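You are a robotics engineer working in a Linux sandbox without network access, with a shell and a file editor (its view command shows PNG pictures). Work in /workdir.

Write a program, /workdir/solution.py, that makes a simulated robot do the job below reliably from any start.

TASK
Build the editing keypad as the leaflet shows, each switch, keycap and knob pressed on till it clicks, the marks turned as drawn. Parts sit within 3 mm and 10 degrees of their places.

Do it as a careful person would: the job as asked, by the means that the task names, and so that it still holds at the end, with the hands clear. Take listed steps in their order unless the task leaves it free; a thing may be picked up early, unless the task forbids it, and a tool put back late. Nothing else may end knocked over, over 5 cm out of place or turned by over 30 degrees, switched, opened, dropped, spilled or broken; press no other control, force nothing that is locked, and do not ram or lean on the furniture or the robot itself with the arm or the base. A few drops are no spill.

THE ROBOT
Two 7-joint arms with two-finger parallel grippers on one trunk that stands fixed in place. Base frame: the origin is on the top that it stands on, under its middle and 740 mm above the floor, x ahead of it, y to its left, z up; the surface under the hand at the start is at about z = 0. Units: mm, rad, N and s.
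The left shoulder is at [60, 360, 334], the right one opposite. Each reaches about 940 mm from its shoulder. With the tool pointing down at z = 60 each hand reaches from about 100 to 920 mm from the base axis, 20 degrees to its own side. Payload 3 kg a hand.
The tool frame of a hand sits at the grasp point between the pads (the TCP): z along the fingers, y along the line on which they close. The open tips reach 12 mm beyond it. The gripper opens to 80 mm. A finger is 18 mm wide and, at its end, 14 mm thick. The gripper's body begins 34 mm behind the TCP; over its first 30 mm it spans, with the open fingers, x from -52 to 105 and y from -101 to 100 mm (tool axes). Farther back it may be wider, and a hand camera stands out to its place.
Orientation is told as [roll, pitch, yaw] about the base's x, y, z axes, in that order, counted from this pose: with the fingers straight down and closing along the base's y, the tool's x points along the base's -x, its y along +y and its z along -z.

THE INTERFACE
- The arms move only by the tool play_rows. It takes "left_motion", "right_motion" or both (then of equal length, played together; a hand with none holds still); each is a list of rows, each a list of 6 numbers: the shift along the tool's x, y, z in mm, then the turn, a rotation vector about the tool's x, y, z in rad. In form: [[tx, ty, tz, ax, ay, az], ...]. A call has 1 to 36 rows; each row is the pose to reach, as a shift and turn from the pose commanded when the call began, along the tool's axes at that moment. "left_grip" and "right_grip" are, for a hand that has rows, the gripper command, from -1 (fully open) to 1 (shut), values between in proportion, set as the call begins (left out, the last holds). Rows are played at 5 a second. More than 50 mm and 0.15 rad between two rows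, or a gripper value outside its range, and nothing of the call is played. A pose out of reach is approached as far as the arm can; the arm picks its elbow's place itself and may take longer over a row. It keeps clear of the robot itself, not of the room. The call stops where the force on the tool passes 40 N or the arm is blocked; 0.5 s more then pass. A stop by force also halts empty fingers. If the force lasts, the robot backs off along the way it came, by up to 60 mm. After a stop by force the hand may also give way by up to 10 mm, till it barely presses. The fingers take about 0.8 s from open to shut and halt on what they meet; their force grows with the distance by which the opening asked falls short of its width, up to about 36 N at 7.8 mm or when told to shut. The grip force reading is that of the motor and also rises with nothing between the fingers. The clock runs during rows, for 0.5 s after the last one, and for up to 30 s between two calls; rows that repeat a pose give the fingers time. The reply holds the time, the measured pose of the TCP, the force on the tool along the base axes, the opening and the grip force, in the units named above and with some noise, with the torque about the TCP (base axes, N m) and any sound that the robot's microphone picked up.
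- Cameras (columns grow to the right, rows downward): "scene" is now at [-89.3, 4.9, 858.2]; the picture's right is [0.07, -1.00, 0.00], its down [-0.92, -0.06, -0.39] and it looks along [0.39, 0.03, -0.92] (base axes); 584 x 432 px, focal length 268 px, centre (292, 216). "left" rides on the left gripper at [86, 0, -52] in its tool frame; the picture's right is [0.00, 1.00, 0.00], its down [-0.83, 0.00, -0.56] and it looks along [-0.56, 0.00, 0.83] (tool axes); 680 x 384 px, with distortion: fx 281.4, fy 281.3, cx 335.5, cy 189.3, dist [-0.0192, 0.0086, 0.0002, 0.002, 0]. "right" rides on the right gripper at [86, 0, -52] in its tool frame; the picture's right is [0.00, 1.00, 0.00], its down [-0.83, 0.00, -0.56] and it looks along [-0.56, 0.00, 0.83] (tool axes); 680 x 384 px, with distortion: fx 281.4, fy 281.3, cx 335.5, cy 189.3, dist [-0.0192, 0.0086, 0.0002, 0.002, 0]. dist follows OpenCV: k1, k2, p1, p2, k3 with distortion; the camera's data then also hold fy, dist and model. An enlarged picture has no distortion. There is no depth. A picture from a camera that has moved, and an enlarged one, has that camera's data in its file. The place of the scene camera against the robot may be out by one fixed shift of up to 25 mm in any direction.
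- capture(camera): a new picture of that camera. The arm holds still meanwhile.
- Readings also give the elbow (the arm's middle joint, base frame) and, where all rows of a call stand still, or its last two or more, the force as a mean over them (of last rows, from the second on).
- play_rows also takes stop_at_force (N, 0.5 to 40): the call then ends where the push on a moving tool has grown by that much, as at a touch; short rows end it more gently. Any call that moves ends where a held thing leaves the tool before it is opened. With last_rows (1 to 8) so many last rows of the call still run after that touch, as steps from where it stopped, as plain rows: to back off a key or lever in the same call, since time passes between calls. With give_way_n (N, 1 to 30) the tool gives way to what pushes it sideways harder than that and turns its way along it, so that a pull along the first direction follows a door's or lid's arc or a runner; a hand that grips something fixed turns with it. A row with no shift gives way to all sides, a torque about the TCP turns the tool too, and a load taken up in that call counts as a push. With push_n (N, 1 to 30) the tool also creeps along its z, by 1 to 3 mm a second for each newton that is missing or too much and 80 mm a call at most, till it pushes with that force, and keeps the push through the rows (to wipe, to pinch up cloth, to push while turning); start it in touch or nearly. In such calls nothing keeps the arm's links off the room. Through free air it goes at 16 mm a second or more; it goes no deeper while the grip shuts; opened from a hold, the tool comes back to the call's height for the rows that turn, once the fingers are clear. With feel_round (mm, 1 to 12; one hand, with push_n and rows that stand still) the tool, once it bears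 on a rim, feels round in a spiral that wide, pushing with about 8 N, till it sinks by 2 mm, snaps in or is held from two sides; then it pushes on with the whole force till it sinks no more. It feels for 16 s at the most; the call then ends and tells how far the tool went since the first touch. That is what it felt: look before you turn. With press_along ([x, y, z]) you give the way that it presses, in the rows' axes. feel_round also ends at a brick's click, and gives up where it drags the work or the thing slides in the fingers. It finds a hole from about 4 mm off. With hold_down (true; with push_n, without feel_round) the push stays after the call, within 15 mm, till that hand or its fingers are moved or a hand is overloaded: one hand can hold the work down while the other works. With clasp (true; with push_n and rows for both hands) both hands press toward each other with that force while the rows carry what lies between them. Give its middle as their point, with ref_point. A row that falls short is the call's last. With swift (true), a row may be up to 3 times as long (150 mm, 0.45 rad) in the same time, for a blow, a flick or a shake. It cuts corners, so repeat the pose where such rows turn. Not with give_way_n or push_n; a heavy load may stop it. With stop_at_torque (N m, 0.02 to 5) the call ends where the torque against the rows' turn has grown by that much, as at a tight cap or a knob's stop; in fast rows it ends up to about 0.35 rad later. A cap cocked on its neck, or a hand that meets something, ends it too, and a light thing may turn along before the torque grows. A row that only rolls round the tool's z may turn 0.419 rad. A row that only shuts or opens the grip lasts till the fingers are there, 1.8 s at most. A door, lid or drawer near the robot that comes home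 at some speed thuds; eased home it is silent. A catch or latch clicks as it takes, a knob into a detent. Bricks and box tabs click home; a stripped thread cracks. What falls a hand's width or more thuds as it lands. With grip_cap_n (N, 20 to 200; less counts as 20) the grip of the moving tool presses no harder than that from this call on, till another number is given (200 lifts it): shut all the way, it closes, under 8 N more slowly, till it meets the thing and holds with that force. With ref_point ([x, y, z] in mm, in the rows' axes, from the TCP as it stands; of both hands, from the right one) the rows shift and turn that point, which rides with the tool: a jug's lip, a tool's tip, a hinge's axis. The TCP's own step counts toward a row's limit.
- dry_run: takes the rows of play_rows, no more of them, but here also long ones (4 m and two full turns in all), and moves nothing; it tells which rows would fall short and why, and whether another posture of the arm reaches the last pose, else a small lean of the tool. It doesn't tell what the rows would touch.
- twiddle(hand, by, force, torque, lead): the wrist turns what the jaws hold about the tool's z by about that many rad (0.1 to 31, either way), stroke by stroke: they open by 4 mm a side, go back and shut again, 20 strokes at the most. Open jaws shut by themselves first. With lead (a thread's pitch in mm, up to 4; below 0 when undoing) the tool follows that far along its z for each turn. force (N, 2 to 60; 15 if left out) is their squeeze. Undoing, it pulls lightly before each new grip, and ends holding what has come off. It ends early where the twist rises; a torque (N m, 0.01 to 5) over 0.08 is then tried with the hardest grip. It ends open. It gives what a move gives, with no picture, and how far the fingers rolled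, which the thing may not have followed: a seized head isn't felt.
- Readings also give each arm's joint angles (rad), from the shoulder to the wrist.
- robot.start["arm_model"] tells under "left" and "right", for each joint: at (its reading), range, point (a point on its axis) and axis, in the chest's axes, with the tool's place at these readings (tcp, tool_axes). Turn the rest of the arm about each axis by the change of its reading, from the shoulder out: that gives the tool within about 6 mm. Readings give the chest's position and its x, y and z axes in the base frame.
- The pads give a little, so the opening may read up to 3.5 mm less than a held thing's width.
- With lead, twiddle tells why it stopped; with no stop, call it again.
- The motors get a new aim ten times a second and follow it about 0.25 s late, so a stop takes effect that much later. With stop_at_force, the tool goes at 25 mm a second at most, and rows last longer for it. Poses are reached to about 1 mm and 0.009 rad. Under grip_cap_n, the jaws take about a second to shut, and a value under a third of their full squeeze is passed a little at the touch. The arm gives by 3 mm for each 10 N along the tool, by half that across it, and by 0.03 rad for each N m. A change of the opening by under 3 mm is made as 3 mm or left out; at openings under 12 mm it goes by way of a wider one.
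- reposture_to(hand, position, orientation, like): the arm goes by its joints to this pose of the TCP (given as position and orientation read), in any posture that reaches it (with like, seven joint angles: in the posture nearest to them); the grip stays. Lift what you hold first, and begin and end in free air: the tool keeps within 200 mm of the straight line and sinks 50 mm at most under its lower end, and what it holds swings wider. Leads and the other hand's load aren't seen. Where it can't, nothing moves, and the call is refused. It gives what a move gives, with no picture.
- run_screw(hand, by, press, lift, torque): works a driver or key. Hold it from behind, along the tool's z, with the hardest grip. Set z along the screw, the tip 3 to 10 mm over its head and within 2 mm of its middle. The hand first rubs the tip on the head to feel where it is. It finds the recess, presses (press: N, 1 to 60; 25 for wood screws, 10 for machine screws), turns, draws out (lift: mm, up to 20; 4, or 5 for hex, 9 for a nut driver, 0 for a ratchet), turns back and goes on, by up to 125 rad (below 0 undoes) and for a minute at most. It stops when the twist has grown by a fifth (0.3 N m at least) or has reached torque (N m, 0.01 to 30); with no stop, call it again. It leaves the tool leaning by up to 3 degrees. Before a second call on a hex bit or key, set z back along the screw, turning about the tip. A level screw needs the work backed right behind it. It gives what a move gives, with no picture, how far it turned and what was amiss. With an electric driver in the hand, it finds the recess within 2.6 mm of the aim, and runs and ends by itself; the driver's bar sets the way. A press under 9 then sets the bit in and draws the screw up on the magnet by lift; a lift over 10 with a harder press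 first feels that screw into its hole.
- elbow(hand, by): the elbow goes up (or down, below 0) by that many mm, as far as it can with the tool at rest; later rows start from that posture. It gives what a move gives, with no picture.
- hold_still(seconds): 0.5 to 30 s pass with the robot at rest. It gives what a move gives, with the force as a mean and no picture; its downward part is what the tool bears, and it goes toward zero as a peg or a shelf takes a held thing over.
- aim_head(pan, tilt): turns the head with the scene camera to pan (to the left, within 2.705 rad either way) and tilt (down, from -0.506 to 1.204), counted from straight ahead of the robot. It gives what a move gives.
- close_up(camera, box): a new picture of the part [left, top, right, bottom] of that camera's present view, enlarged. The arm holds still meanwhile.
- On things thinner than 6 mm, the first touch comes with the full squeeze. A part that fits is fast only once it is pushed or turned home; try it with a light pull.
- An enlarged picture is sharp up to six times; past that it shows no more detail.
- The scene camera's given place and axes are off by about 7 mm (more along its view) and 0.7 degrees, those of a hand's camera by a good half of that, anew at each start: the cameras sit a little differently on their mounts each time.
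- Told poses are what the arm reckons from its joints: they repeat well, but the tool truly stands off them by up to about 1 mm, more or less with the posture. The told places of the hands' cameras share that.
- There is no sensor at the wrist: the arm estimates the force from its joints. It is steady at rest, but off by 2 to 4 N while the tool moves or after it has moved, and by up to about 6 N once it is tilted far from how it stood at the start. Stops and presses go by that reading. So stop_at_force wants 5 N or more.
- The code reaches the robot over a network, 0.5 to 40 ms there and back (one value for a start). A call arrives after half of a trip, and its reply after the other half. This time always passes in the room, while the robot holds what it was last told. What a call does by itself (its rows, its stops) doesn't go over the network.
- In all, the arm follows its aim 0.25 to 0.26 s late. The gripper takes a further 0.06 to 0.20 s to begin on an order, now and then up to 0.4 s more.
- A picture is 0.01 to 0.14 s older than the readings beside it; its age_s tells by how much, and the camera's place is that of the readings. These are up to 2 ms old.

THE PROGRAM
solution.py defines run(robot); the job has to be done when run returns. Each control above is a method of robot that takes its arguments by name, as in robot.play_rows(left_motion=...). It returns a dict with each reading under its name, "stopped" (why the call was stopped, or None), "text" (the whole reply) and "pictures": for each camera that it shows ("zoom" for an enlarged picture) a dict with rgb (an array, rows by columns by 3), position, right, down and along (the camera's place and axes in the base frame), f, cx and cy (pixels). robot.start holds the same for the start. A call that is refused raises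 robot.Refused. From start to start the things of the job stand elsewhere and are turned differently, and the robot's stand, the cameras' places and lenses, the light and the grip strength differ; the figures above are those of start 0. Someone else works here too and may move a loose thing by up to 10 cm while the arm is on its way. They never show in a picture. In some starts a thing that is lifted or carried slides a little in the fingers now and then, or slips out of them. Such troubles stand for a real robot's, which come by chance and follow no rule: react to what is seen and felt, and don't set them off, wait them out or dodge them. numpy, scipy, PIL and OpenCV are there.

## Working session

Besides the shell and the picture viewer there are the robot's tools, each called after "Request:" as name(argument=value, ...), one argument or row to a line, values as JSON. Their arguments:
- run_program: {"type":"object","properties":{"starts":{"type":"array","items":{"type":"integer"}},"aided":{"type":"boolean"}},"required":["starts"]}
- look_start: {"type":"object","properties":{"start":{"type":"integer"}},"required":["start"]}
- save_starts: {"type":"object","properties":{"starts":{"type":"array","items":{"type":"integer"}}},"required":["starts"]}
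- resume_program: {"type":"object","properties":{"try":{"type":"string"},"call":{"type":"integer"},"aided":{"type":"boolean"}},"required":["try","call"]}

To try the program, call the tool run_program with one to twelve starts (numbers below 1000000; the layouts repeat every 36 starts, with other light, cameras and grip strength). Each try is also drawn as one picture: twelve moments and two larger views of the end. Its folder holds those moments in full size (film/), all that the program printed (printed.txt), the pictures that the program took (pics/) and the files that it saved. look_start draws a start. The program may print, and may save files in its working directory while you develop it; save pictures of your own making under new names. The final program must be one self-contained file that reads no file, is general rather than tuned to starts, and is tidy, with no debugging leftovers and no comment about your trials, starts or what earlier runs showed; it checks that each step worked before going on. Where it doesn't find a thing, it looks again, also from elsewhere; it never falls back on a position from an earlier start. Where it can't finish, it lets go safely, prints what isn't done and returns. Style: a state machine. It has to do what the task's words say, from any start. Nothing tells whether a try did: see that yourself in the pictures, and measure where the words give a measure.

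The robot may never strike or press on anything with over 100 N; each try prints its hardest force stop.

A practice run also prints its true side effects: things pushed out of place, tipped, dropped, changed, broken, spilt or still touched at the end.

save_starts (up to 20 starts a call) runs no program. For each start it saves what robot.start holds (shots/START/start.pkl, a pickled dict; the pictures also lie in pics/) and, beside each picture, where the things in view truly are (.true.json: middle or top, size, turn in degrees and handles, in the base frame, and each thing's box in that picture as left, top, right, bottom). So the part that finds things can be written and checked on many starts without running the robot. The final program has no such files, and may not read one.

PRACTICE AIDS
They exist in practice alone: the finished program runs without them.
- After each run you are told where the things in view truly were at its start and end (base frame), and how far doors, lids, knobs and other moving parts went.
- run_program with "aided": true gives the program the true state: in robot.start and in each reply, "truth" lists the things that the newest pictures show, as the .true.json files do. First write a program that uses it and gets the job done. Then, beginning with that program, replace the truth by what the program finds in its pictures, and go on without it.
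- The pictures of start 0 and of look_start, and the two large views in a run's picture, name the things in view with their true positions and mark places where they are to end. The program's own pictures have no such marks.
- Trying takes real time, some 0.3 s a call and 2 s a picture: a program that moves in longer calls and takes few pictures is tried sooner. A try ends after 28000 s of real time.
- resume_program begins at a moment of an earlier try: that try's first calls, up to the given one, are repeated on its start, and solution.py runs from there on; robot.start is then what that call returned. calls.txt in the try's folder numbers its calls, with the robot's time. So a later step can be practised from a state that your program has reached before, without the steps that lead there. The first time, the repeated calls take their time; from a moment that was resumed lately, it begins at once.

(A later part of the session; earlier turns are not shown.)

```bash
cd /workdir && cat src/50_* src/60_*
```

```text
# ---------------------------------------------------------------- arms

TIPS = 12.5   # how far the finger tips reach beyond the tool's origin
CARRY = 68.0  # the height of the tool at which a held part clears everything on the case

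# The gripper as blocks (lowest and highest corner, tool axes): body, the box on its back, camera, wrist.
HAND_BLOCKS = np.array([[(-22, -102, -110), (22, 102, -34)], [(-52, -18, -77), (-28, 18, -40)],
                        [(70, -16, -80), (111, 16, -43)], [(-60, -60, -250), (60, 60, -110)]], float)
FINGER_BLOCKS = np.array([[(-9, 0, -9), (9, 14.5, TIPS)], [(-10.5, 4, -34), (10.5, 25.5, -6)]], float)
HAND_POINTS = np.vstack([grid(*block, spacing) for block, spacing in zip(HAND_BLOCKS, (15, 12, 14, 60))]
                        + [at_height(disc(90), -112)])
FINGER_POINTS = np.vstack([grid(*block, spacing) for block, spacing in zip(FINGER_BLOCKS, (5, 11))])
PALM, *FINGER = [prism(rectangle(low[0], high[0], low[1], high[1]), low[2], high[2])
                 for low, high in (HAND_BLOCKS[0], *FINGER_BLOCKS)]


def hand_points(opening):
    finger = FINGER_POINTS + (0, opening / 2, 0)
    return np.vstack([HAND_POINTS, finger, finger * (1, -1, 1)])


def stance(position, yaw, pitch=0.0):
    """A pose of the tool as (x, y, z, yaw, pitch)."""
    return np.r_[position, yaw, pitch]


def pose_of(at):
    return tool_pose(at[:3], at[3], at[4])


def stance_of(pose):
    return stance(pose.p, pose.yaw, np.arcsin(pose.R[2, 0]))


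def at_level(at, z):
    return np.r_[at[:2], z, at[3:]]


def raised(at, by):
    return at_level(at, at[2] + by)


def hover(at):
    """The stance from which the tool comes down on this one."""
    return at_level(at, max(CARRY, min(at[2] + 30, 90), at[2]))


def zoom_box(view, points, margin):
    """The part of a camera's view that holds these points with `margin` mm round them."""
    pixels = view.project(points)
    pad = margin * view.scale(np.mean(points, 0))
    low, high = pixels.min(0) - pad, pixels.max(0) + pad
    half = view.size / 2 * np.clip(((high - low) / view.size).max(), 1 / 6, 1)
    middle = np.clip((low + high) / 2, half, view.size - half)
    return [int(round(value)) for value in np.r_[middle - half, middle + half]]


class Arm:
    """One arm with its gripper and camera."""

    def __init__(self, robot, side):
        self.robot, self.side, self.sign = robot, side, 1 if side == "left" else -1
        self.shoulder = np.array(robot.start["arm_model"][side]["point"][0][:2])
        self.clicked, self.shut = False, False
        self.read(robot.start)
        self.aim = self.pose
        self.lens = View(robot.start["pictures"][side])
        self.mount = self.pose.inverse() @ self.lens.told
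        self.fix, self.calibrated, self.sightings = np.zeros(6), False, 0
        self.ready = stance((330, 0, 200), 0)
        self.park = stance((330, 560 * self.sign, 240), 0.6 * self.sign)

    def read(self, reply):
        axes = Rotation.from_euler("xyz", reply[self.side + "_orientation"]).as_matrix() @ TOOL_DOWN
        self.pose = Pose(reply[self.side + "_position"], axes)
        self.width, self.joints = reply[self.side + "_width"], reply[self.side + "_joint angles"]
        self.force = np.array(reply[self.side + "_contact_force"])  #DBG
        self.stopped = reply["stopped"]
        self.clicked = self.clicked or "snap" in str(reply.get("heard"))
        self.time = reply["time"]  #DBG
        if self.stopped or reply.get("heard"): log("   .", self.side, self.time, self.stopped, reply.get("heard"), self.pose.p, self.force, self.width)  #DBG

    @property
    def at(self):
        return stance_of(self.aim)

    @property
    def holding(self):
        return self.shut and self.width > 4

    @property
    def slouches(self):
        """Whether the elbow has drifted so far aside that joints may meet their limits."""
        return max(abs(self.joints[2]), abs(self.joints[4])) > 0.6

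    def bearing(self, at):
        return np.arctan2(*(at[:2] - self.shoulder)[::-1])

    def twist(self, at):
        """How far a stance turns the wrist from the middle of its range."""
        return wrap(at[3] - self.bearing(at) + self.sign * QUARTER / 2)

    def wound(self, at):
        """The same stance with its yaw counted within the range of the wrist."""
        return np.r_[at[:3], self.bearing(at) - self.sign * QUARTER / 2 + self.twist(at), at[4]]

    def trace(self, path, step, swing, start=None):
        """Stances along the path from where the arm is, no more than `step` mm and `swing` rad apart."""
        here, trace = self.wound(self.at if start is None else start), []
        for there in map(self.wound, path):
            if np.linalg.norm(there[:2] - here[:2]) < 30 and abs(wrap(there[3] - here[3])) < 0.3:
                there[3] = here[3] + wrap(there[3] - here[3])
            count = max(1, int(np.ceil(max(np.linalg.norm((there - here)[:3]) / step,
                                           np.linalg.norm((there - here)[3:]) / swing))))
            trace += list(np.linspace(here, there, count + 1)[1:])
            here = there
        return trace

    def rows(self, trace):
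        return {self.side + "_motion": [self.aim.step_to(pose_of(at)).tolist() for at in trace]}

    def trouble(self, path):
        """What keeps the arm from following the path, or None."""
        try:
            return self.robot.dry_run(**self.rows(self.trace(path, 150, 0.7))).get(self.side + " hand would fall short")
        except self.robot.Refused as refusal:
            return str(refusal)

    def move(self, *path, rest=0, opening=None, step=45.0, **options):
        """Follows the path and stays at its end for `rest` rows; tells whether the tool got there."""
        trace = self.trace(path, step, 0.135)
        trace += trace[-1:] * rest
        if opening is not None:
            options[self.side + "_grip"], self.shut = 1 - opening / 40, opening == 0
        for first in range(0, len(trace), 36):
            piece = trace[first:first + 36]
            reply = self.robot.play_rows(**self.rows(piece), **options)
            self.read(reply)
            self.aim = pose_of(piece[-1])
            miss = 0 if "stop_at_force" in options else apart(self.aim, self.pose)
            if not self.stopped and miss > 5: log("   ASTRAY", self.aim.step_to(self.pose), np.array(self.joints), {k: v for k, v in reply.items() if not k.startswith(("left_", "right_", "chest", "head", "text", "pictures", "time"))})  #DBG
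            if self.stopped or miss > 3.5 or "commanded pose" in reply["text"]:
                self.aim = self.pose
            if self.stopped or miss > 8:
                return False
        return True

    def creep(self, goal, heights, point):
        """Comes down on a stance by way of these heights over it, trimming its aim at each so that
        `point` (tool axes) gets to where it should."""
        trim = np.zeros(5)
        for height in heights:
            wanted = raised(goal, height)
            if not self.move(wanted + trim, step=4, stop_at_force=8):
                return False
            trim[:4] -= 0.5 * np.r_[self.pose(point) - pose_of(wanted)(point), wrap(self.pose.yaw - wanted[3])]
        log("    creep", self.pose(point) - pose_of(wanted)(point), np.degrees(pose_of(wanted).step_to(self.pose)[3:]))  #DBG
        return True

    def touch_down(self, z, force=6):
        """Sinks slowly toward this height until the tool meets something with this force."""
        self.move(at_level(self.at, z), step=1.3, stop_at_force=force)

    def circle(self, z, radius):
        """Draws a small circle at this height, so that a part that bears on a rim finds its way in."""
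        centre = at_level(self.at, z)
        ring = [centre + np.r_[offset, 0, 0, 0] for offset in disc(radius, 8)]
        self.move(centre, *ring, ring[0], centre, stop_at_force=25)

    def grip(self, opening):
        """Takes any load off the tool, then opens or shuts the fingers."""
        if self.pose.p[2] - self.at[2] > 1:
            self.move(at_level(self.at, self.pose.p[2]))
        self.move(raised(self.at, 0.4 if opening else 0), rest=2, opening=opening)

    def rise(self, z=CARRY):
        """Goes straight up to this height, unless the tool is there already."""
        return self.at[2] > z - 1 or self.move(at_level(self.at, z), step=20, rest=1)

    def reposture(self, at):
        """Goes to a stance in free air with the elbow up; tells whether that was possible."""
        at = self.wound(at)
        reach, rise = np.linalg.norm(at[:2] - self.shoulder) - 88, at[2] - 127
        span = min(np.hypot(reach, rise), 715)
        lift = np.arctan2(reach, rise) - np.arccos(np.clip((span ** 2 - 47600) / (653 * span), -1, 1)) - 0.255
        bend = np.pi + 0.467 - np.arccos(np.clip((260900 - span ** 2) / 256600, -1, 1))
        like = [-self.sign * self.bearing(at), lift, 0, min(bend, 3), 0, np.pi - lift - bend,
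                self.sign * (at[3] - self.bearing(at))]
        try:
            self.read(self.robot.reposture_to(hand=self.side, position=at[:3].tolist(), like=list(map(float, like)),
                                              orientation=[0.0, float(at[4]), float(wrap(at[3]))]))
        except self.robot.Refused:
            log("   reposture refused")  #DBG
            return False
        self.aim = self.pose
        return not self.stopped

    def look(self, points=None, margin=0.0):
        """A picture from the hand's camera, enlarged round `points` if they are given."""
        if points is None:
            picture = self.robot.capture(camera=self.side)["pictures"][self.side]
        else:
            self.lens.camera = (self.pose @ self.mount).nudged(self.fix)
            box = zoom_box(self.lens, np.array(points), margin)
            picture = self.robot.close_up(camera=self.side, box=box)["pictures"]["zoom"]
        view = View(picture, self.fix)
        view.tool = view.told @ self.mount.inverse()
        fingers = [view.tool @ Pose.flat(0, 0, 0, yaw) @ Pose((0, self.width / 2, 0)) for yaw in (0, np.pi)]
        view.screens = [(PALM, view.tool)] + [(solid, finger) for solid in FINGER for finger in fingers]
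        return view


# ---------------------------------------------------------------- the bench

class Bench:
    """What is known of the things on the table, and how much room they leave."""

    def __init__(self, shoulders):
        self.slots, self.parts, self.case, self.leaflet = make_slots(), [], None, None
        self.posts = [(shoulder, 100.0) for shoulder in shoulders] + [(np.zeros(2), 50.0)]  # arm bases and mast
        self.leaflet_margin = 45.0

    def keypad(self):
        """The case and all that is on it, as (solid, pose) pairs."""
        return ([(body, self.case) for body in (CASE_BODY, *SHAFT_BODIES)]
                + [(slot.kind.body, self.case @ slot.home) for slot in self.slots if slot.filled])

    def screens(self):
        return self.keypad() + [(LEAFLET_BODY, self.leaflet)] * bool(self.leaflet)

    def solids(self):
        """All known things, as (solid, pose) pairs; the case itself comes first."""
        return self.screens() + [(part.kind.body, part.pose) for part in self.parts]

    def vacant(self, points):
        """Those of the points that could be the middle of a part."""
        gaps = [solid.gaps(pose.inverse()(points)) for solid, pose in self.solids()]
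        return points[np.min(gaps + [points[:, 2]], 0) > 1.5]

    def supports(self, part):
        """Whether there is something under a part that it can rest on."""
        over_case = CASE_BODY.gap(self.case.inverse()([part.middle * (1, 1, 0) + UP])) < 8
        return -2.5 < part.bottom < (46 if over_case else 3)

    def sits_in(self, part, slot):
        off = np.abs(part.pose.p - self.case(slot.home.p))
        return part.kind is slot.kind and part.pose.R[2, 2] > 0.98 and np.all(off < (6, 6, 2))

    def shows(self, view, slot):
        """Whether a view shows the part of a slot in its place, with its mark turned the right way."""
        marks, home = slot.kind.shape.marks, self.case @ slot.home
        pose, edges = fit([view], Shape([], marks) if marks else slot.kind.shape, home,
                          np.array([2, 2, 0.05, 1e-5, 1e-5, 0.1]), (4, 2, 1, 0.5))
        log("    after", home.step_to(pose)[:3], float(np.degrees(home.step_to(pose)[5])), agreement(edges, pose, bool(marks)))  #DBG
        return agreement(edges, pose, bool(marks)) > 0.6 and apart(home, pose, 20) < 5

    def oddness(self, view, centre, half, slack):
        eye = self.case.inverse()(view.camera.p)
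        walls = [wall for wall in CASE_WALLS if (eye - wall.middle)[:2] @ wall.middle[:2] > 0]
        known = self.solids()[1:] + [(detail, self.case) for detail in walls + CASE_HOLES]
        return Oddness(view, centre, half, known, slack)

    def suspects(self, view, centre, half, slack=2.0):
        """(strength, point) wherever the view shows what may be an unknown part, on the table or on the case."""
        points = at_height(grid(centre[:2] - half, centre[:2] + half, 4), 8)
        points = points[self.on_table(points)]
        points[CASE_BODY.gaps(self.case.inverse()(points)) < 0, 2] += PLATE_Z + 2
        points = points[~view.hidden(points, [(CASE_BODY, self.case)])]
        strengths, found = self.oddness(view, np.r_[centre[:2], 8], np.add(half, 25), slack).at(points), []
        while len(points) and strengths.max() > 0.03:
            found.append((strengths.max(), points[strengths.argmax()]))
            strengths[np.linalg.norm(points - found[-1][1], axis=1) < 25] = 0
        return found

    def add(self, found):
        self.parts = found + [part for part in self.parts
                              if all(np.linalg.norm(part.middle - new.middle) > 14 for new in found)]

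    def forget(self, part):
        self.parts = [other for other in self.parts if other is not part]

    def note(self, view, centre, half):
        """Takes in the standing parts that a view shows within `half` of `centre`, and returns them."""
        found = [part for part in find_parts(view, centre, half) if self.on_table(part.pose.p)
                 and not view.hidden(part.pose([(0, 0, part.kind.face)]), self.screens() + view.screens, 3.0)[0]]
        self.add(found)
        return found

    def on_table(self, points):
        """Which of the points lie over the table, and not over the robot."""
        points = points[..., :2]
        return np.all([np.all((points > TABLE_AREA[0]) & (points < TABLE_AREA[1]), -1)]
                      + [np.linalg.norm(points - post, axis=-1) > 0.9 * radius for post, radius in self.posts], 0)

    def fixed_room(self, points):
        """By how much the points clear the table, the robot and the leaflet."""
        gaps = [points[:, 2].min()]
        gaps += [np.linalg.norm(points[:, :2] - post, axis=1).min() - radius for post, radius in self.posts]
        if self.leaflet:
            gaps.append(LEAFLET_BODY.gap(self.leaflet.inverse()(points)) - self.leaflet_margin)
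        return min(gaps)

    def room(self, at, opening, spare=None):
        """By how much the hand in a stance clears everything but the part `spare`."""
        points = pose_of(at)(hand_points(opening))
        gaps, low = [self.fixed_room(points)], points[points[:, 2] < 66]
        for body, pose in self.keypad() + [(part.kind.body, part.pose) for part in self.parts if part is not spare]:
            near = low[np.linalg.norm(low - pose(body.middle), axis=1) < body.radius + 3]
            if len(near):
                gaps.append(body.gap(pose.inverse()(near)) - 0.7)
        return min(gaps)

    def free_spots(self, spare, cases=()):
        """A few places for a part with plenty of room round them, in easy reach of both arms, best first.
        `cases` are further poses of the case to keep away from."""
        spots = grid((180, -260), (420, 300), 10)
        gaps = [(np.linalg.norm(spots - post, axis=1) - 2 * radius - 120) / 4 for post, radius in self.posts]
        gaps += [np.linalg.norm(spots - part.middle[:2], axis=1) - 48 for part in self.parts if part is not spare]
        gaps += [CASE_BODY.gaps(case.inverse()(at_height(spots, 1))) - 60 for case in (self.case, *cases)]
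        if self.leaflet:
            gaps.append(LEAFLET_BODY.gaps(self.leaflet.inverse()(at_height(spots, 1))) - 85)
        merit = np.minimum(np.min(gaps, 0), 8) - 0.02 * np.linalg.norm(spots - spare.middle[:2], axis=1)
        chosen = []
        for spot in spots[np.argsort(-merit)]:
            if all(np.linalg.norm(spot - other) > 60 for other in chosen):
                chosen.append(spot)
            if len(chosen) == 4:
                return chosen

    def neighbours(self, parts):
        return [other for other in self.parts
                if other not in parts and any(np.linalg.norm(other.middle - part.middle) < 45 for part in parts)]

    def case_places(self):
        """Other poses on the table that the case could be slid to, the least different first."""
        steps = grid((-90, -90, -0.45), (90, 90, 0.45), (15, 15, 0.15))
        for x, y, yaw in sorted(steps, key=lambda step: np.linalg.norm(step * (1, 1, 100)))[1:]:
            case = Pose.flat(*self.case.p + (x, y, 0), self.case.yaw + yaw)
            if self.fixed_room(case(at_height(grid(-CASE_HALF, CASE_HALF, 20), PLATE_Z))) > 10:
                yield case

    def in_the_way(self, case):
        """The loose parts that the case would meet on its way to this pose."""
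        step = self.case.step_to(case)
        poses = [self.case.nudged(share * step) for share in (0.25, 0.5, 0.75, 1)]
        return [part for part in self.parts if any(CASE_BODY.gap(pose.inverse()([part.middle])) < 20 for pose in poses)]

    def empty_slots(self):
        return [slot for slot in self.slots if not slot.filled]

    def next_slots(self):
        """The empty slots of the first step of the leaflet that isn't done."""
        empty = self.empty_slots()
        return [slot for slot in empty if slot.kind.group == empty[0].kind.group]

    def missing(self):
        """The kinds of the parts that are needed and not known, one entry for each such part."""
        needed = collections.Counter(slot.kind for slot in self.empty_slots())
        return list((needed - collections.Counter(part.kind for part in self.parts)).elements())
```

```bash
cd /workdir && cat src/70_* src/75_*
```

```text
# ---------------------------------------------------------------- plans

PLAY = 7.5  # how much wider than a part the fingers open for it
PITCHES = (-0.5, 0.85)  # beyond these the camera or the back of the hand meets the table
# Ways to lean the hand: its pitch, and how far it stays from the part's middle, away from its camera.
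LEANS = ((0, 0), (0, 4), (0, -4), (-0.3, -2), (0.35, 2), (0.6, 4), (-0.5, -5), (0.85, 8), (-0.5, -9), (0.85, 12),
         (-0.5, -12), (0.85, 15), (-0.5, -15), (0.85, 18), (-0.5, -18))
SKEWS = (0, 0.2, -0.2, 0.4, -0.4, 0.6, -0.6)


class Grip:
    """A way to take something: the tool's stance, and the thing's width between the fingers."""

    def __init__(self, at, width, awkwardness):
        self.at, self.width, self.opening, self.awkwardness = at, width, width + PLAY, awkwardness


def grips(points, yaws, tips, skews=(0,)):
    """Grips on the body that the points span, with the tool at about one of these yaws and the finger tips
    at one of these heights; the upright and square ones first."""
    found, middle = [], (points.min(0) + points.max(0))[:2] / 2
    for yaw, skew, (pitch, short), z in itertools.product(yaws, skews, LEANS, tips):
        ahead = np.array([np.cos(yaw + skew), np.sin(yaw + skew)])
        height = z + TIPS * np.cos(pitch) + 9 * abs(np.sin(pitch))
        found.append(Grip(stance((*middle + short * ahead, height), yaw + skew, pitch),
                          np.ptp(points[:, :2] @ (-ahead[1], ahead[0])),
                          abs(pitch) + 1.5 * abs(skew) + 0.005 * short ** 2 + 0.15 * (z - tips[0])))
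    return sorted(found, key=lambda grip: grip.awkwardness)


def part_grips(part):
    """Grips that close on two opposite sides of a part, however it lies."""
    kind, axes = part.kind, part.pose.R.T
    if kind.period:
        sides = [axis for axis in axes if abs(axis[2]) < 0.72]
    else:
        sides = disc(1)[:12] if abs(axes[2, 2]) > 0.9 else [np.cross(axes[2], UP), axes[2]]
    yaws = [np.arctan2(side[1], side[0]) + flip for side in sides for flip in (QUARTER, -QUARTER)]
    tips = [kind.tips, 1.0] if part.standing else part.bottom + np.array([1.0, 3.5, 6.0])
    return grips(part.pose(kind.points), yaws, tips, SKEWS if len(sides) < 3 else (0,))


class Job:
    """One carry: the arm takes the part with this grip to the stance `goal`, over a slot or on a free spot.
    Without a part, it slides the case by its shafts."""

    def __init__(self, part, grip, goal, slot=None):
        self.part, self.grip, self.goal, self.slot = part, grip, goal, slot
        self.held = part and pose_of(grip.at).inverse() @ part.pose  # the part's pose in the tool's axes
        self.way, self.tries = None, 0

    def follow(self, part):
        """Moves the grip to where a standing part has been seen to be."""
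        shift, yaw = part.pose.p - self.part.pose.p, part.pose.yaw - self.part.pose.yaw
        self.grip.at = self.grip.at + np.r_[shift[:2], 0, wrap(yaw, part.kind.period) if part.kind.period else 0, 0]
        self.part = part


class Planner:
    """Finds ways and jobs for one arm that keep clear of the bench and that the arm can reach."""

    def __init__(self, arm, bench):
        self.arm, self.bench = arm, bench
        self.setbacks = []  # the stances in which something went wrong

    def mistrust(self, at):
        return sum(np.linalg.norm((at - bad)[:2]) < 12 and abs(wrap(at[3] - bad[3])) + abs(at[4] - bad[4]) < 0.25
                   for bad in self.setbacks)

    def reaches(self, at, margin=0.0):
        """Whether a stance lies within the span of the arm and the turn of its wrist."""
        wrist = pose_of(at)((0, 0, -200))
        span = np.linalg.norm(wrist[:2] - self.arm.shoulder)
        return abs(self.arm.twist(at)) < 2.8 and 240 + margin < span < 800 and self.mistrust(at) < 2

    def fits(self, at, opening, spare=None):
        return self.reaches(at) and self.bench.room(at, opening, spare) > 0

    def way(self, goal, before=()):
        """Waypoints to above `goal`, from where the arm is or from the end of the path `before`; or None."""
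        arm, over = self.arm, hover(goal)
        start = before[-1] if before else arm.at
        hub = np.r_[arm.ready[:2], max(start[2], over[2])]
        for path in ([over], [np.r_[hub, start[3:]], np.r_[hub, goal[3:]], over]):
            least = min(0, self.bench.room(start, 40) - 1)
            if all(self.bench.room(at, 40) > least for at in arm.trace(path, 30, 0.2, start)):
                trouble = arm.trouble([*before, *path, goal])
                if trouble: log("      x", arm.side, goal, len(path), str(trouble)[:150])  #DBG
                if not trouble:
                    return path
        return None

    def viewpoints(self, point, height):
        """Stances from which the hand's camera looks down on a point, each from another side."""
        outward = Pose.flat(*point[:2], height, self.arm.bearing(point))
        for yaw in outward.yaw + self.arm.sign * np.array([0, -1.9, 1.5, -1, -2.8]):
            stances = [stance(outward((beyond, aside, 0)), yaw, pitch) for beyond, aside, pitch in (
                (0, 0, 0.15), (50, 0, 0), (50, 0, 0.5), (-50, 0, 0.15), (0, 60, 0), (0, -60, 0), (110, 0, 0.3))]
            yield from [at for at in stances if self.fits(at, 80)][:1]

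    def over_slot(self, slot, case, margin=0.0):
        """The stances in which the fingers can bring a part into a slot: they close across the rows."""
        position = case((*slot.home.p[:2], slot.rim + slot.kind.tips + TIPS))
        stances = [stance(position, case.yaw + yaw) for yaw in (0, np.pi)]
        return [at for at in stances
                if self.reaches(at, margin) and self.bench.fixed_room(pose_of(at)(hand_points(30))) > margin]

    def fitting(self, slots):
        """Jobs that take a standing part straight to one of these slots, the handiest first."""
        arm, case, choices = self.arm, self.bench.case, []
        takes = [(part, grip) for part in self.bench.parts if part.standing and part.kind.group == slots[0].kind.group
                 for grip in part_grips(part) if grip.awkwardness == 0 and self.fits(grip.at, grip.opening, part)]
        for rank, slot in enumerate(slots):
            for goal, (part, grip) in itertools.product(self.over_slot(slot, case), takes):
                yaw, period = part.pose.yaw + goal[3] - grip.at[3], part.kind.period
                if part.kind is slot.kind and (not period or abs(wrap(yaw - case.yaw, period)) < 0.1):
                    turns = np.abs(np.diff([arm.wound(at)[3] for at in (arm.at, grip.at, goal)])).sum()
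                    cost = (rank + turns + 0.3 * abs(arm.twist(goal)) + np.linalg.norm((grip.at - goal)[:2]) / 200
                            + 5 * (self.mistrust(grip.at) + self.mistrust(goal)))
                    choices.append((cost, Job(part, grip, goal, slot)))
        return [job for _, job in sorted(choices, key=lambda choice: choice[0])]

    def landings(self, part, held, opening, pitch, spots):
        """Stances of this pitch that set a held part on one of the spots; best are those that are easy for
        the wrist and leave the part turned as it is to sit."""
        found = []
        for rank, spot in enumerate(spots):
            for yaw in self.bench.case.yaw + np.arange(4) * QUARTER:
                tool = tool_pose((0, 0, 0), yaw, pitch)
                lowest = min((tool @ held)(part.kind.points)[:, 2].min(), tool(hand_points(opening))[:, 2].min() - 0.5)
                at = stance((*spot - (tool @ held)(part.kind.middle)[:2], -lowest), yaw, pitch)
                if self.fits(at, opening + 4, part):
                    askew = abs(wrap((tool @ held).yaw - self.bench.case.yaw, part.kind.period or 1e-3)) > 0.8
                    found.append((abs(self.arm.twist(at)) + 0.7 * rank + 2 * askew, at))
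        return [at for _, at in sorted(found, key=lambda entry: entry[0])]

    def shifting(self, part, spots):
        """Jobs that bring a part to one of these spots, and as far toward upright as the hand can roll it."""
        choices = []
        for grip in part_grips(part):
            axis = pose_of(grip.at).R.T @ part.pose.R[:, 2]
            pitch = np.clip(np.arctan2(axis[0], -axis[2]), *PITCHES) if abs(axis[1]) < 0.8 else grip.at[4]
            tilt = np.arccos(np.clip(tool_pose((0, 0, 0), 0, pitch).R[2] @ axis, -1, 1))
            choices.append((grip.awkwardness + 3 * tilt + 2 * self.mistrust(grip.at), grip, pitch))
        for _, grip, pitch in sorted(choices, key=lambda choice: choice[0]):
            if self.fits(grip.at, grip.opening, part):
                held = pose_of(grip.at).inverse() @ part.pose
                for goal in self.landings(part, held, grip.opening, pitch, spots)[:2]:
                    yield Job(part, grip, goal)

    def sliding(self, target):
        """Jobs that slide the case to this pose by both its shafts, or else by one."""
        case, choices = self.bench.case, []
        ends = [case(at_height(disc(3, 8) + spot, SHAFT_Z)) for spot in SHAFTS]
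        choices += grips(np.vstack(ends), (case.yaw, case.yaw + np.pi), [PLATE_Z + 5])
        for end in ends:
            choices += grips(end, np.arange(12) * np.pi / 6, [PLATE_Z + 5])
        for grip in choices:
            grip.opening += 5
            goal = stance_of(target @ case.inverse() @ pose_of(grip.at))
            if (self.fits(grip.at, grip.opening) and self.reaches(goal)
                    and self.bench.fixed_room(pose_of(goal)(hand_points(grip.opening))) > 0):
                yield Job(None, grip, goal)

    def first_possible(self, jobs):
        """The first of the jobs for which the arm has a way to the thing and on to the goal."""
        ways, refusals = {}, collections.Counter()
        for job in itertools.islice(jobs, 400):
            at, goal = job.grip.at.tobytes(), job.goal.tobytes()
            if refusals[goal] < 2 and len(ways) < 60:
                job.way = ways[at] = ways[at] if at in ways else self.way(job.grip.at)
                if job.way and self.way(job.goal, job.way + [job.grip.at, job.way[-1]]):
                    return job
                refusals[goal] += bool(job.way)
                if job.way and job.slot:
                    self.setbacks.append(job.goal)
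        return None


# ---------------------------------------------------------------- looking round

HAND_LEEWAY = np.array([4, 4, 4, 0.01, 0.01, 0.01, 10, 10, 1.0, 0.002, 0.002, 0.05])
SCENE_LEEWAY = np.array([20, 20, 20, 0.012, 0.012, 0.012, 0.01, 0.01, 0.01, 1e-5, 1e-5, 1e-5])
HIDDEN_ZONE = np.array([220.0, 400.0, 0.0])  # the left shoulder stands between this and the scene camera


class Crew:
    """The two arms, of which one works while the other is parked, and the looks that they take at the bench."""

    def __init__(self, robot):
        self.robot = robot
        self.arms = [Arm(robot, "left"), Arm(robot, "right")]
        self.bench = Bench([arm.shoulder for arm in self.arms])
        self.planners = {arm: Planner(arm, self.bench) for arm in self.arms}
        self.arm, self.scene_fix = None, np.zeros(6)

    @property
    def planner(self):
        return self.planners[self.arm]

    def arms_for(self, point):
        """The working arm first, and alone while it holds something; else the one at the handier distance."""
        arms = [self.arm] if self.arm and self.arm.holding else self.arms
        return sorted(arms, key=lambda arm: (arm is not self.arm, abs(np.linalg.norm(arm.shoulder - point[:2]) - 430)))

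    def go(self, goal, **options):
        """Brings the working arm over a stance; tells whether it got there."""
        way = self.planner.way(goal)
        return bool(way) and self.arm.move(*way, rest=1, **options)

    def go_ready(self):
        """Brings the working arm to the middle of the table, with its elbow up."""
        arm = self.arm
        arm.rise()
        arm.move(np.r_[arm.ready[:3], arm.at[3:]])
        if not arm.reposture(arm.ready):
            arm.move(arm.ready)

    def use(self, arm):
        """Parks the working arm and brings in this one, or none; tells whether there is one fit for work."""
        if self.arm and (arm is not self.arm or arm.slouches):
            self.go_ready()
        if arm is not self.arm:
            if self.arm:
                self.arm.reposture(self.arm.park)
            self.arm = arm
            if arm:
                arm.reposture(arm.ready)
        return bool(arm) and (arm.calibrated or self.calibrate_hand() or self.calibrate_hand())

    def scene(self, box=None):
        if box is None:
            return View(self.robot.capture(camera="scene")["pictures"]["scene"], self.scene_fix)
        return View(self.robot.close_up(camera="scene", box=box)["pictures"]["zoom"], self.scene_fix)

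    def views_of(self, point, height, margin, count):
        """Up to `count` pictures of `margin` mm round a point, from different sides and this high over it."""
        for arm in self.arms_for(point):
            for at in self.planners[arm].viewpoints(point, point[2] + height):
                if count and self.use(arm) and self.go(at, opening=None if arm.holding else 80):
                    count -= 1
                    yield arm.look([point], margin)

    def measure_case(self, view, height=1.0, tilt=0.002):
        """Finds the case in a picture, where it was or else, if it shows whole, anywhere near.
        Returns the pose at which it shows."""
        shape, case = case_shape(self.bench.slots), self.bench.case
        found = fit_case(view, shape, [case], height, tilt)
        if not found:
            guesses = [guess for guess in guess_case(view, case.p, (110, 110))
                       if view.inside(view.project(guess(at_height(SOCKETS, PLATE_Z)))).all()]
            found = fit_case(view, shape, guesses, height, tilt)
        if found:
            log("    case", found.p, float(np.degrees(found.yaw)), found.p - case.p)  #DBG
            self.bench.case = Pose.flat(*found.p, found.yaw)
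        return found

    def look_at_case(self):
        return any(self.measure_case(view) for view in self.views_of(self.bench.case.p, 170, 300, 4))

    def calibrate_hand(self):
        """Looks at the case from several stances to learn how the working hand's camera sits."""
        arm, bench, sightings = self.arm, self.bench, []
        for z, yaw, pitch in ((160, 0, 0), (100, 1.5, 0), (90, 0, 0.5), (110, 0, -0.35), (150, -1.5, 0), (90, -2.9, 0)):
            yaw = arm.bearing(bench.case.p) + arm.sign * yaw
            inward = arm.ready[:2] - bench.case.p[:2]
            inward *= min(1.0, 80 / np.linalg.norm(inward))
            stances = [stance((*bench.case.p[:2] + share * inward, z), yaw, pitch) for share in (0, 0.5, 1)]
            if any(self.planner.fits(at, 80) and self.go(at) for at in stances):
                view = arm.look()
                seen = self.measure_case(view, 5.0, 0.01)
                sightings += [(view, seen)] if seen else []
        level = Pose.flat(*bench.case.p[:2], 0, bench.case.yaw)
        fixed = len(sightings) > 2 and calibrate(sightings, case_shape(bench.slots), level, HAND_LEEWAY)
        if fixed:
            arm.fix, case = fixed
            log("    fix", arm.side, len(sightings), arm.fix[:3], np.degrees(arm.fix[3:]), case.p, float(np.degrees(case.yaw)), float(np.degrees(case.tilt)))  #DBG
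            level, arm.calibrated, arm.sightings = Pose.flat(*case.p, case.yaw), True, len(sightings)
        bench.case = level
        return arm.calibrated

    def scan_table(self):
        """Goes over the table piece by piece with the scene camera, taking in the standing parts.
        Returns the places where others may lie."""
        self.use(None)
        bench, whole, size = self.bench, self.scene(), np.array([104, 77])
        self.measure_case(self.scene(zoom_box(whole, bench.case(at_height(CASE_RIM, PLATE_Z)), 60)))
        corners = whole.project(at_height(rectangle(-30, 600, -460, 600), 0))
        low, high = np.maximum(corners.min(0), 0), np.minimum(corners.max(0), whole.size)
        views = [self.scene([int(value) for value in (*corner, *corner + size)])
                 for corner in grid(low, high - size, size - 12)]
        for view in views:
            bench.note(view, *footprint(view))
        log("    parts", [(part.kind.name[:5], *map(int, part.pose.p[:2])) for part in bench.parts], [kind.name for kind in bench.missing()])  #DBG
        return [suspect for view in views for suspect in bench.suspects(view, *footprint(view), 4.0)]

    def scan_round(self, point, height, half, count):
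        """Like scan_table, round one point and with the hands' cameras."""
        suspects = []
        for view in self.views_of(point, height, half, count):
            self.bench.note(view, point, (half, half))
            if not self.bench.missing():
                return []
            suspects += self.bench.suspects(view, point, (half, half))
        return suspects

    def scans(self, lost_at):
        """The suspects of one scan after another, the most promising scans first."""
        self.look_at_case()
        yield self.scan_round(lost_at, 135, 140, 1)
        yield self.scan_round(self.bench.case((0, 0, PLATE_Z)), 100, 120, 3)
        yield self.scan_table()
        spots = at_height(grid((40, -380), (480, 520), 150), 0)
        for spot in [HIDDEN_ZONE] + sorted(spots, key=lambda spot: np.linalg.norm(spot - lost_at)):
            yield self.scan_round(spot, 135, 120, 1)

    def examine(self, point):
        """Looks closely at a suspect place and takes in what lies there; tells whether that was a missing part."""
        bench, lack, views, odd = self.bench, len(self.bench.missing()), [], []
        near = point + grid((-21, -21, -15), (21, 21, 21), 3)
        for view in self.views_of(point, 85, 38, 3):
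            bench.note(view, point, (25, 25))
            if len(bench.missing()) < lack:
                return True
            odd.append(bench.oddness(view, point, 50, 1.5).at(near))
            log("      odd", odd[-1].max())  #DBG
            view.screens += bench.solids()
            views.append(view)
        if len(views) < 2:
            return False
        centre = near[np.sum(odd, 0).argmax()]
        middles = bench.vacant(centre + grid((-9, -9, -9), (9, 9, 9), 1))
        kinds = {kind.group: kind for kind in bench.missing()}.values() if len(middles) else ()
        parts = [find_fallen(views, centre, middles, kind) for kind in kinds]
        log("      examined", point, centre, [(part.kind.name, part.middle, round(part.bottom, 1), round(np.degrees(np.arccos(part.pose.R[2, 2]))), round(part.score, 2)) for part in parts])  #DBG
        parts = [part for part in parts if part.score > 0.7 and bench.supports(part)]
        if parts:
            bench.add([max(parts, key=lambda part: part.score)])
        return bool(parts)

    def hunt(self, lost_at, faintest):
        """Looks for the missing parts till one turns up; tells whether one did."""
        lack, examined = len(self.bench.missing()), []
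        for suspects in self.scans(lost_at):
            if len(self.bench.missing()) < lack:
                return True
            suspects = sorted(suspects, key=lambda suspect: -suspect[0])
            log("    suspects", [(round(s, 2), *map(int, p)) for s, p in suspects[:6]])  #DBG
            for strength, point in suspects[:5]:
                if strength > faintest and all(np.linalg.norm(point - other) > 18 for other in examined):
                    examined.append(point)
                    if self.examine(point):
                        return True
        return False
```

```bash
cd /workdir && cat src/80_*; cat dev/dbg.py dev/build.sh dev/brief.py
```

```text
# ---------------------------------------------------------------- the state machine

IN_HAND = np.array([1.5, 1.5, 1.0, 0.015, 0.015, 0.05])
FAINTEST = (0.15, 0.08, 0.04)  # the weakest suspects that the first and the later searches follow up
PATIENCE = 24  # how many plans in a row may fail to fill a slot


class Builder(Crew):
    """Each state does one step, checks it, and returns the next state."""

    def __init__(self, robot):
        super().__init__(robot)
        self.job, self.lost_at, self.fresh = None, HIDDEN_ZONE, []
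        self.plans, self.searches, self.surveys = 0, 0, 0

    def run(self):
        state = self.clear_view
        while state:
            log(state.__name__, max(arm.time for arm in self.arms))  #DBG
            if max(arm.time for arm in self.arms) > TIME_CAP and state == self.choose: state = self.finish  #DBG
            try:
                state = state()
            except self.robot.Refused as refusal:
                print("The robot refused a call:", refusal)
                state = None if state == self.finish else self.finish
        undone = [slot.name for slot in self.bench.empty_slots()]
        print("Not done: " + ", ".join(undone) if undone else "The keypad is built.")

    def setback(self, at, state):
        self.planner.setbacks.append(at)
        return state

    # ---- getting to know the bench

    def clear_view(self):
        for arm in self.arms:
            arm.move(np.r_[min(arm.at[0], 400), arm.at[1:]])
            arm.reposture(arm.park)
        self.robot.aim_head(pan=0.0, tilt=1.2)
        return self.find_case

    def find_case(self):
        """Finds the case with the scene camera and then with a hand's, and learns from it how both sit."""
        self.use(None)
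        self.plans += 1
        bench, whole, shape = self.bench, self.scene(), case_shape(self.bench.slots)
        bench.leaflet = find_leaflet(whole)
        for guess in guess_case(whole, np.array([280.0, 60.0]), (220, 360)):
            bench.case, box = guess, zoom_box(whole, guess(at_height(CASE_RIM, PLATE_Z)), 15)
            before = fit_case(self.scene(box), shape, [guess], 20.0)
            if (before or self.plans > 1) and self.look_at_case():
                break
        else:
            return self.find_case if self.plans < 4 else self.finish
        self.use(None)
        close = self.scene(box)
        after = before and fit_case(close, shape, [before], 20.0)
        fixed = after and apart(before, after) < 2 and calibrate([(close, after)], shape, bench.case, SCENE_LEEWAY)
        if not fixed or np.linalg.norm(fixed[0][:3]) > 50:
            return self.find_case if self.plans < 4 else self.survey
        self.scene_fix = fixed[0]
        bench.leaflet, bench.leaflet_margin = find_leaflet(self.scene()), 9.0
        log("    scene", self.scene_fix[:3], np.degrees(self.scene_fix[3:]), "leaflet", bench.leaflet.p, float(np.degrees(bench.leaflet.yaw)))  #DBG
        return self.survey

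    def survey(self):
        """Looks the whole table over, and forgets what was thought to be out of reach."""
        self.surveys += 1
        self.scan_table()
        for planner in self.planners.values():
            planner.setbacks.clear()
        return self.choose

    def search(self):
        """Looks for the missing parts. One that turns out to sit in its slot only needs a push."""
        bench, known = self.bench, list(self.bench.parts)
        self.searches = 0 if self.hunt(self.lost_at, FAINTEST[self.searches]) else self.searches + 1
        self.fresh = [part for part in bench.parts if part not in known]
        for part, slot in itertools.product(self.fresh, bench.empty_slots()):
            if bench.sits_in(part, slot):
                bench.parts.remove(part)
                for arm in self.arms_for(part.middle):
                    for goal in self.planners[arm].over_slot(slot, bench.case):
                        if self.use(arm) and self.go(goal):
                            self.job = Job(part, Grip(goal, part.kind.width, 0), goal, slot)
                            return self.push_home
        return self.choose

    # ---- planning

    def case_target(self):
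        """Where to slide the case so that a hand gets at each empty slot; None if it is well placed."""
        def in_reach(case, margin):
            return all(any(planner.over_slot(slot, case, margin) for planner in self.planners.values())
                       for slot in self.bench.empty_slots())

        if in_reach(self.bench.case, 0):
            return None
        return next((case for margin in (20, 5) for case in self.bench.case_places() if in_reach(case, margin)), None)

    def choices(self):
        """What could be done next, the most pressing first, each as a function that gives a planner's jobs."""
        bench, slots = self.bench, self.bench.next_slots()

        def shifts(parts, cases=()):
            return [lambda planner, part=part: planner.shifting(part, bench.free_spots(part, cases)) for part in parts]

        fallen = [part for part in bench.parts if not part.standing]
        yield from shifts(fallen + bench.neighbours(fallen))
        target = self.case_target()
        if target:
            yield from shifts(bench.in_the_way(target), [target]) or [lambda planner: planner.sliding(target)]
        yield lambda planner: planner.fitting(slots)
        wanted = [part for part in bench.parts if part.standing and any(slot.kind is part.kind for slot in slots)]
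        yield from shifts(wanted + bench.neighbours(wanted))

    def choose(self):
        """Picks the next job and the arm for it."""
        bench = self.bench
        self.plans += 1
        if not bench.empty_slots() or self.plans > PATIENCE:
            return self.finish
        if bench.missing() and self.searches < len(FAINTEST) and all(part.standing for part in bench.parts):
            return self.search
        for choice in self.choices():
            for arm in self.arms_for(bench.case.p):
                worth_it = any(choice(self.planners[arm])) and self.use(arm)
                self.job = worth_it and self.planner.first_possible(choice(self.planner))
                if self.job:
                    log("  JOB", arm.side, self.job.part.kind.name if self.job.part else "case", self.job.grip.at, "->", self.job.slot and self.job.slot.name, self.job.goal, len(self.job.way))  #DBG
                    return self.approach if self.job.part else self.slide
        return self.survey if self.surveys < 4 else self.finish

    # ---- moving things

    def close_on(self, grip):
        """Lowers the fingers round a thing and shuts them; tells whether they hold it."""
        arm = self.arm
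        if not (arm.move(raised(grip.at, 24), step=15) and arm.creep(grip.at, (10, 0), np.zeros(3))):
            if arm.pose.p[2] - grip.at[2] > 2:
                return False
            arm.move(at_level(arm.at, arm.pose.p[2] + 0.7))
        arm.grip(0)
        log("    gripped", arm.pose.p[2] - grip.at[2], arm.width)  #DBG
        return arm.holding and 0.65 * grip.width < arm.width < grip.opening - 3

    def release(self, height=CARRY):
        self.arm.grip(self.job.grip.opening)
        self.arm.rise(height)

    def slide(self):
        """Takes the case by its shafts and slides it over the table."""
        arm, job, before = self.arm, self.job, self.bench.case
        there = arm.move(*job.way, rest=1, opening=job.grip.opening) and self.measure_case(arm.look())
        if there and apart(before, self.bench.case) > 3:
            return self.choose
        if there and self.close_on(job.grip):
            arm.move(job.goal, rest=1, step=5, stop_at_force=18)
            self.bench.case = arm.pose @ pose_of(job.grip.at).inverse() @ before
        self.release(90)
        self.look_at_case()
        for each in self.arms:
            each.calibrated = each.calibrated and each.sightings > 5
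        return self.setback(job.grip.at, self.choose)

    def approach(self):
        """Goes over the part and looks whether it is still there."""
        arm, job, bench, part, planned = self.arm, self.job, self.bench, self.job.part, self.job.grip.at
        if not arm.move(*job.way, rest=1, opening=job.grip.opening):
            return self.setback(job.grip.at, self.choose)
        found = bench.note(arm.look([part.middle], 32), part.middle, (45, 45)) if part.standing else []
        found = [new for new in found if new.kind is part.kind and np.linalg.norm(new.middle - part.middle) < 14]
        if found:
            log("    seen", found[0].pose.p - part.pose.p, found[0].score)  #DBG
            job.follow(found[0])
        elif part.standing and part not in self.fresh:
            log("    not there")  #DBG
            return self.lose
        for at in (job.grip.at, planned):
            if apart(pose_of(at), pose_of(job.grip.at), 10) < 2 and not arm.trouble([at]):
                job.grip.at = at
                if bench.room(at, job.grip.opening, job.part) > -1:
                    return self.take
        return self.setback(planned, self.choose)

    def take(self):
        arm, job = self.arm, self.job
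        if not self.close_on(job.grip):
            self.release()
            return self.lose
        job.held = arm.pose.inverse() @ job.part.pose
        job.held.p[1] = (pose_of(job.grip.at).inverse() @ job.part.pose).p[1]  # the fingers centre what they take
        self.bench.forget(job.part)
        return self.carry

    def lose(self):
        """The part isn't where it was thought to be."""
        self.bench.forget(self.job.part)
        self.lost_at = self.job.part.middle
        return self.setback(self.job.grip.at, self.choose)

    def carry(self):
        arm, job = self.arm, self.job
        if arm.rise(hover(arm.at)[2]) and not self.planner.way(job.goal):
            self.go_ready()
        if arm.stopped or not self.go(job.goal, step=25) or not arm.holding:
            return self.mishap
        return self.aim if job.slot else self.set_down

    def mishap(self):
        """The part has left the fingers, or can't be brought to its goal."""
        arm, job = self.arm, self.job
        arm.move(arm.at, rest=2)
        log("    MISHAP", arm.width, arm.pose.p)  #DBG
        if not arm.holding:
            self.lost_at = arm.pose.p * (1, 1, 0)
            arm.rise(100)
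            return self.choose
        self.planner.setbacks.append(job.goal)
        job.slot, job.tries = None, job.tries + 1
        if job.tries > 9:
            job.goal = at_level(arm.at, job.grip.at[2])
            return self.set_down
        spots = self.bench.free_spots(job.part)
        goals = self.planner.landings(job.part, job.held, job.grip.opening, job.goal[4], spots)
        job.goal = next((goal for goal in goals if self.planner.way(goal)), job.grip.at)
        return self.carry

    def set_down(self):
        """Lowers the part till it touches, lets go and looks how it stands."""
        arm, job = self.arm, self.job
        if arm.creep(job.goal, (6,), np.zeros(3)):
            arm.touch_down(job.goal[2] - 0.3)
        self.lost_at = (arm.pose @ job.held)(job.part.kind.middle)
        self.release()
        self.fresh = self.bench.note(arm.look([self.lost_at], 32), self.lost_at, (40, 40))
        log("    set down", self.lost_at, [(part.kind.name, part.pose.p) for part in self.fresh])  #DBG
        return self.choose

    # ---- fitting a part

    def aim(self):
        """Measures how the part sits in the fingers and where its slot is, and brings the two together."""
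        arm, job, slot, kind = self.arm, self.job, self.job.slot, self.job.slot.kind
        view = arm.look([arm.pose(job.held.p) + 6 * UP], 15)
        pose, edges = fit([view], kind.shape, view.tool @ job.held, IN_HAND, (2.5, 1.2, 0.6, 0.5))
        held = view.tool.inverse() @ pose
        log("    held", held.p - job.held.p, np.degrees(job.held.step_to(held)[3:]), agreement(edges, pose, kind is not KNOB), agreement(edges, pose, False), held.p)  #DBG
        if agreement(edges, pose, kind is not KNOB) < 0.6 or pose.tilt > 0.08 or abs(held.p[0]) > 4:
            return self.mishap
        view = arm.look()
        view.screens.append((kind.body, pose))
        job.tries += 1
        if not self.measure_case(view):
            return self.carry if job.tries < 4 and self.look_at_case() and arm.holding else self.mishap
        case = self.bench.case
        yaw = arm.pose.yaw + wrap(case.yaw - (pose if kind.period else arm.pose).yaw, kind.period or np.pi)
        job.goal = stance(case((*slot.home.p[:2], slot.rim)) - tool_pose((0, 0, 0), yaw)(held.p), yaw)
        if job.tries > 5 or not self.planner.fits(job.goal, job.grip.opening):
            return self.mishap
        if apart(pose_of(hover(job.goal)), arm.pose) > 15:
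            return self.carry
        job.held = held
        if not arm.move(raised(job.goal, 9), step=15):
            return self.mishap
        arm.creep(job.goal, (6, 4, 2), held.p)
        return self.press if arm.holding and arm.pose.p[2] < job.goal[2] + 4 else self.mishap

    def press(self):
        """Sets the part on its slot with a light touch, rubs it into the opening if need be, and pushes.
        The fingers meet the plate before a switch is home, so that is only started here."""
        arm, job, slot = self.arm, self.job, self.job.slot
        rim = job.goal[2]
        started = rim - 2.6 if slot.kind is SWITCH else rim - slot.rim + slot.home.p[2] - 1.5

        def entered():
            return arm.clicked or arm.pose.p[2] < started

        arm.clicked = False
        arm.touch_down(rim - 5)
        log("    touch", rim - arm.pose.p[2], arm.clicked)  #DBG
        for radius, force in ((0, 22), (1.2, 25), (2.3, 28), (3.4, 31)):
            force *= 0.5 if slot.kind is SWITCH else 1
            if radius and arm.holding and not entered():
                arm.circle(min(rim - 3.6, arm.pose.p[2] - 1), radius)
                log("    circle", rim - arm.pose.p[2], arm.clicked, arm.force, arm.pose.p[:2] - job.goal[:2])  #DBG
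            if arm.holding and not entered() and arm.pose.p[2] < rim - 1.1:
                arm.touch_down(started - 0.55 * force, force)
                log("    push", rim - arm.pose.p[2], arm.clicked, arm.force)  #DBG
        if not entered():
            job.tries += 1
            return self.aim if arm.rise(hover(job.goal)[2]) and arm.holding else self.mishap
        job.goal[:2] = arm.pose.p[:2]
        self.release(CARRY if arm.clicked else rim + slot.kind.top - slot.kind.tips + 2)
        return self.check if arm.clicked else self.push_home

    def push_home(self):
        """Pushes on top of the part with the shut fingers till it clicks."""
        arm, job, slot = self.arm, self.job, self.job.slot
        home = self.bench.case.p[2] + slot.home.p[2] + slot.kind.top + TIPS
        arm.clicked = False
        arm.move(at_level(job.goal, home + 6), step=15)
        arm.grip(0)
        for force in (22, 32):
            if not arm.clicked:
                arm.touch_down(home - 14, force)
                log("    home", arm.pose.p[2] - home, arm.clicked, arm.force)  #DBG
                level = arm.pose.p[2]
                arm.rise(home + 3)
        arm.move(at_level(arm.at, CARRY + 10), rest=1, opening=job.grip.opening)
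        if arm.clicked or level < home + 0.7:
            return self.check
        self.lost_at = self.bench.case(slot.home.p)
        return self.choose

    def check(self):
        """Looks whether the part sits in its slot as the leaflet shows. In doubt, it finds the case anew
        and looks from other sides."""
        bench, slot = self.bench, self.job.slot

        def middle():
            return (bench.case @ slot.home)(slot.kind.middle)

        slot.filled = True
        if not (bench.shows(self.arm.look([middle()], 20), slot)
                or self.look_at_case() and any(bench.shows(view, slot) for view in self.views_of(middle(), 85, 20, 3))):
            slot.filled, self.lost_at = False, middle()
        self.plans = 0 if slot.filled else self.plans
        return self.choose

    def finish(self):
        """Puts down whatever is still held and takes the hands away."""
        arm = self.arm
        if arm and arm.holding:
            self.go(self.job.grip.at)
            arm.touch_down(self.job.grip.at[2])
            self.release()
        self.use(None)
        return None


def run(robot):
    Builder(robot).run()


np.set_printoptions(precision=2, suppress=True, linewidth=200)
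LOG = []


def log(*items):
    LOG.append(" ".join(f"{i:.2f}" if isinstance(i, float) else str(i) for i in items))
    with open("log.txt", "a") as f:
        f.write(LOG[-1] + "\n")
TIME_CAP = 1300
#!/bin/bash
# dev build keeps the #DBG lines; "final" drops them
cd /workdir
if [ "$1" = final ]; then cat src/*.py | grep -v '#DBG' > solution.py
else cat src/*.py dev/dbg.py $1 > solution.py; fi
python -m pyflakes solution.py 2>/dev/null; python -c "import solution"
import sys,re
# one line per job; with a second argument, only the jobs in which something unusual happened
def num(s): return re.findall(r'-?\d+\.?\d*',s)
def brief(run,odd=False):
    line='';t=0;nx=0;out=[];cr=''
    for l in open(run+'/log.txt').read().split('\n'):
        w=l.split()
        if not w: continue
        if not l.startswith(' '):
            t=w[1]
            if w[0] not in('choose','approach','take','carry','aim','press','check','set_down','push_home','mishap','clear_view'): line+=' <'+w[0]+'>'
            continue
        if w[0]=='x': nx+=1
        elif w[0]=='JOB':
            out.append(line); m=re.match(r'\s*JOB (\w)\w* (\w+)[^[]*\[(.*?)\] -> (.*?) \[',l); a=[float(v) for v in m[3].split()]
            line=f"{float(t):.0f}{f' x{nx}' if nx else ''} {m[1]} {m[2][:4]}({a[0]:.0f},{a[1]:.0f}{f',{a[4]:.1f}' if a[4] else ''})>{m[4].replace('switch ','s').replace('knob ','k')[:3]}"; nx=0
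        elif w[0]=='gripped': line+=f' z{float(w[1]):.1f} w{float(w[2]):.1f}'
        elif w[0]=='held': n=[float(v) for v in num(l)]; line+=f' h{n[0]:.1f},{n[2]:.1f}/{n[6]:.1f}'
        elif w[0] in('touch','push','circle','home'): line+=f' {w[0][0].upper()}{float(w[1]):.1f}{"*" if w[2]=="True" else ""}'
        elif w[0]=='after': n=[float(v) for v in num(l)]; line+=f' a{(n[0]**2+n[1]**2)**.5:.1f}/{n[-1]:.1f}'
        elif w[0]=='not': line+=' <GONE>'
        elif w[0]=='MISHAP': line+=' <DROP>' if float(w[1])<3 else ' <ASIDE>'
        elif w[0]=='FORCED': line+=' <FORCED>'
        elif w[0]=='examined': m=re.findall(r"\('(\w+)[^,]*, array\(\[(.*?)\]\), [a-z.64(]*(-?[\d.]+)\)?, (\d+), [a-z.64(]*([\d.]+)",l); line+=' E['+';'.join(f"{k[:2]} z{b} t{a} {s}" for k,p,b,a,s in m)+']'
        elif w[0]=='suspects': line+=' S'
        elif w[0]=='ASTRAY': line+=' <ASTRAY>'
        elif w[0]=='.' and ('40 N' in l or 'passed' in l or 'block' in l or 'overload' in l): line+=' <!!>'
    out.append(line+f' end {t}')
    return [o for o in out if not odd or '<' in o or 'Non' in o]
if __name__=='__main__':
    import glob
    for r in sorted(glob.glob(sys.argv[1]),key=lambda r:int(r.split('start')[1])): print('==',r); print('\n'.join(brief(r,len(sys.argv)>2)))
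```

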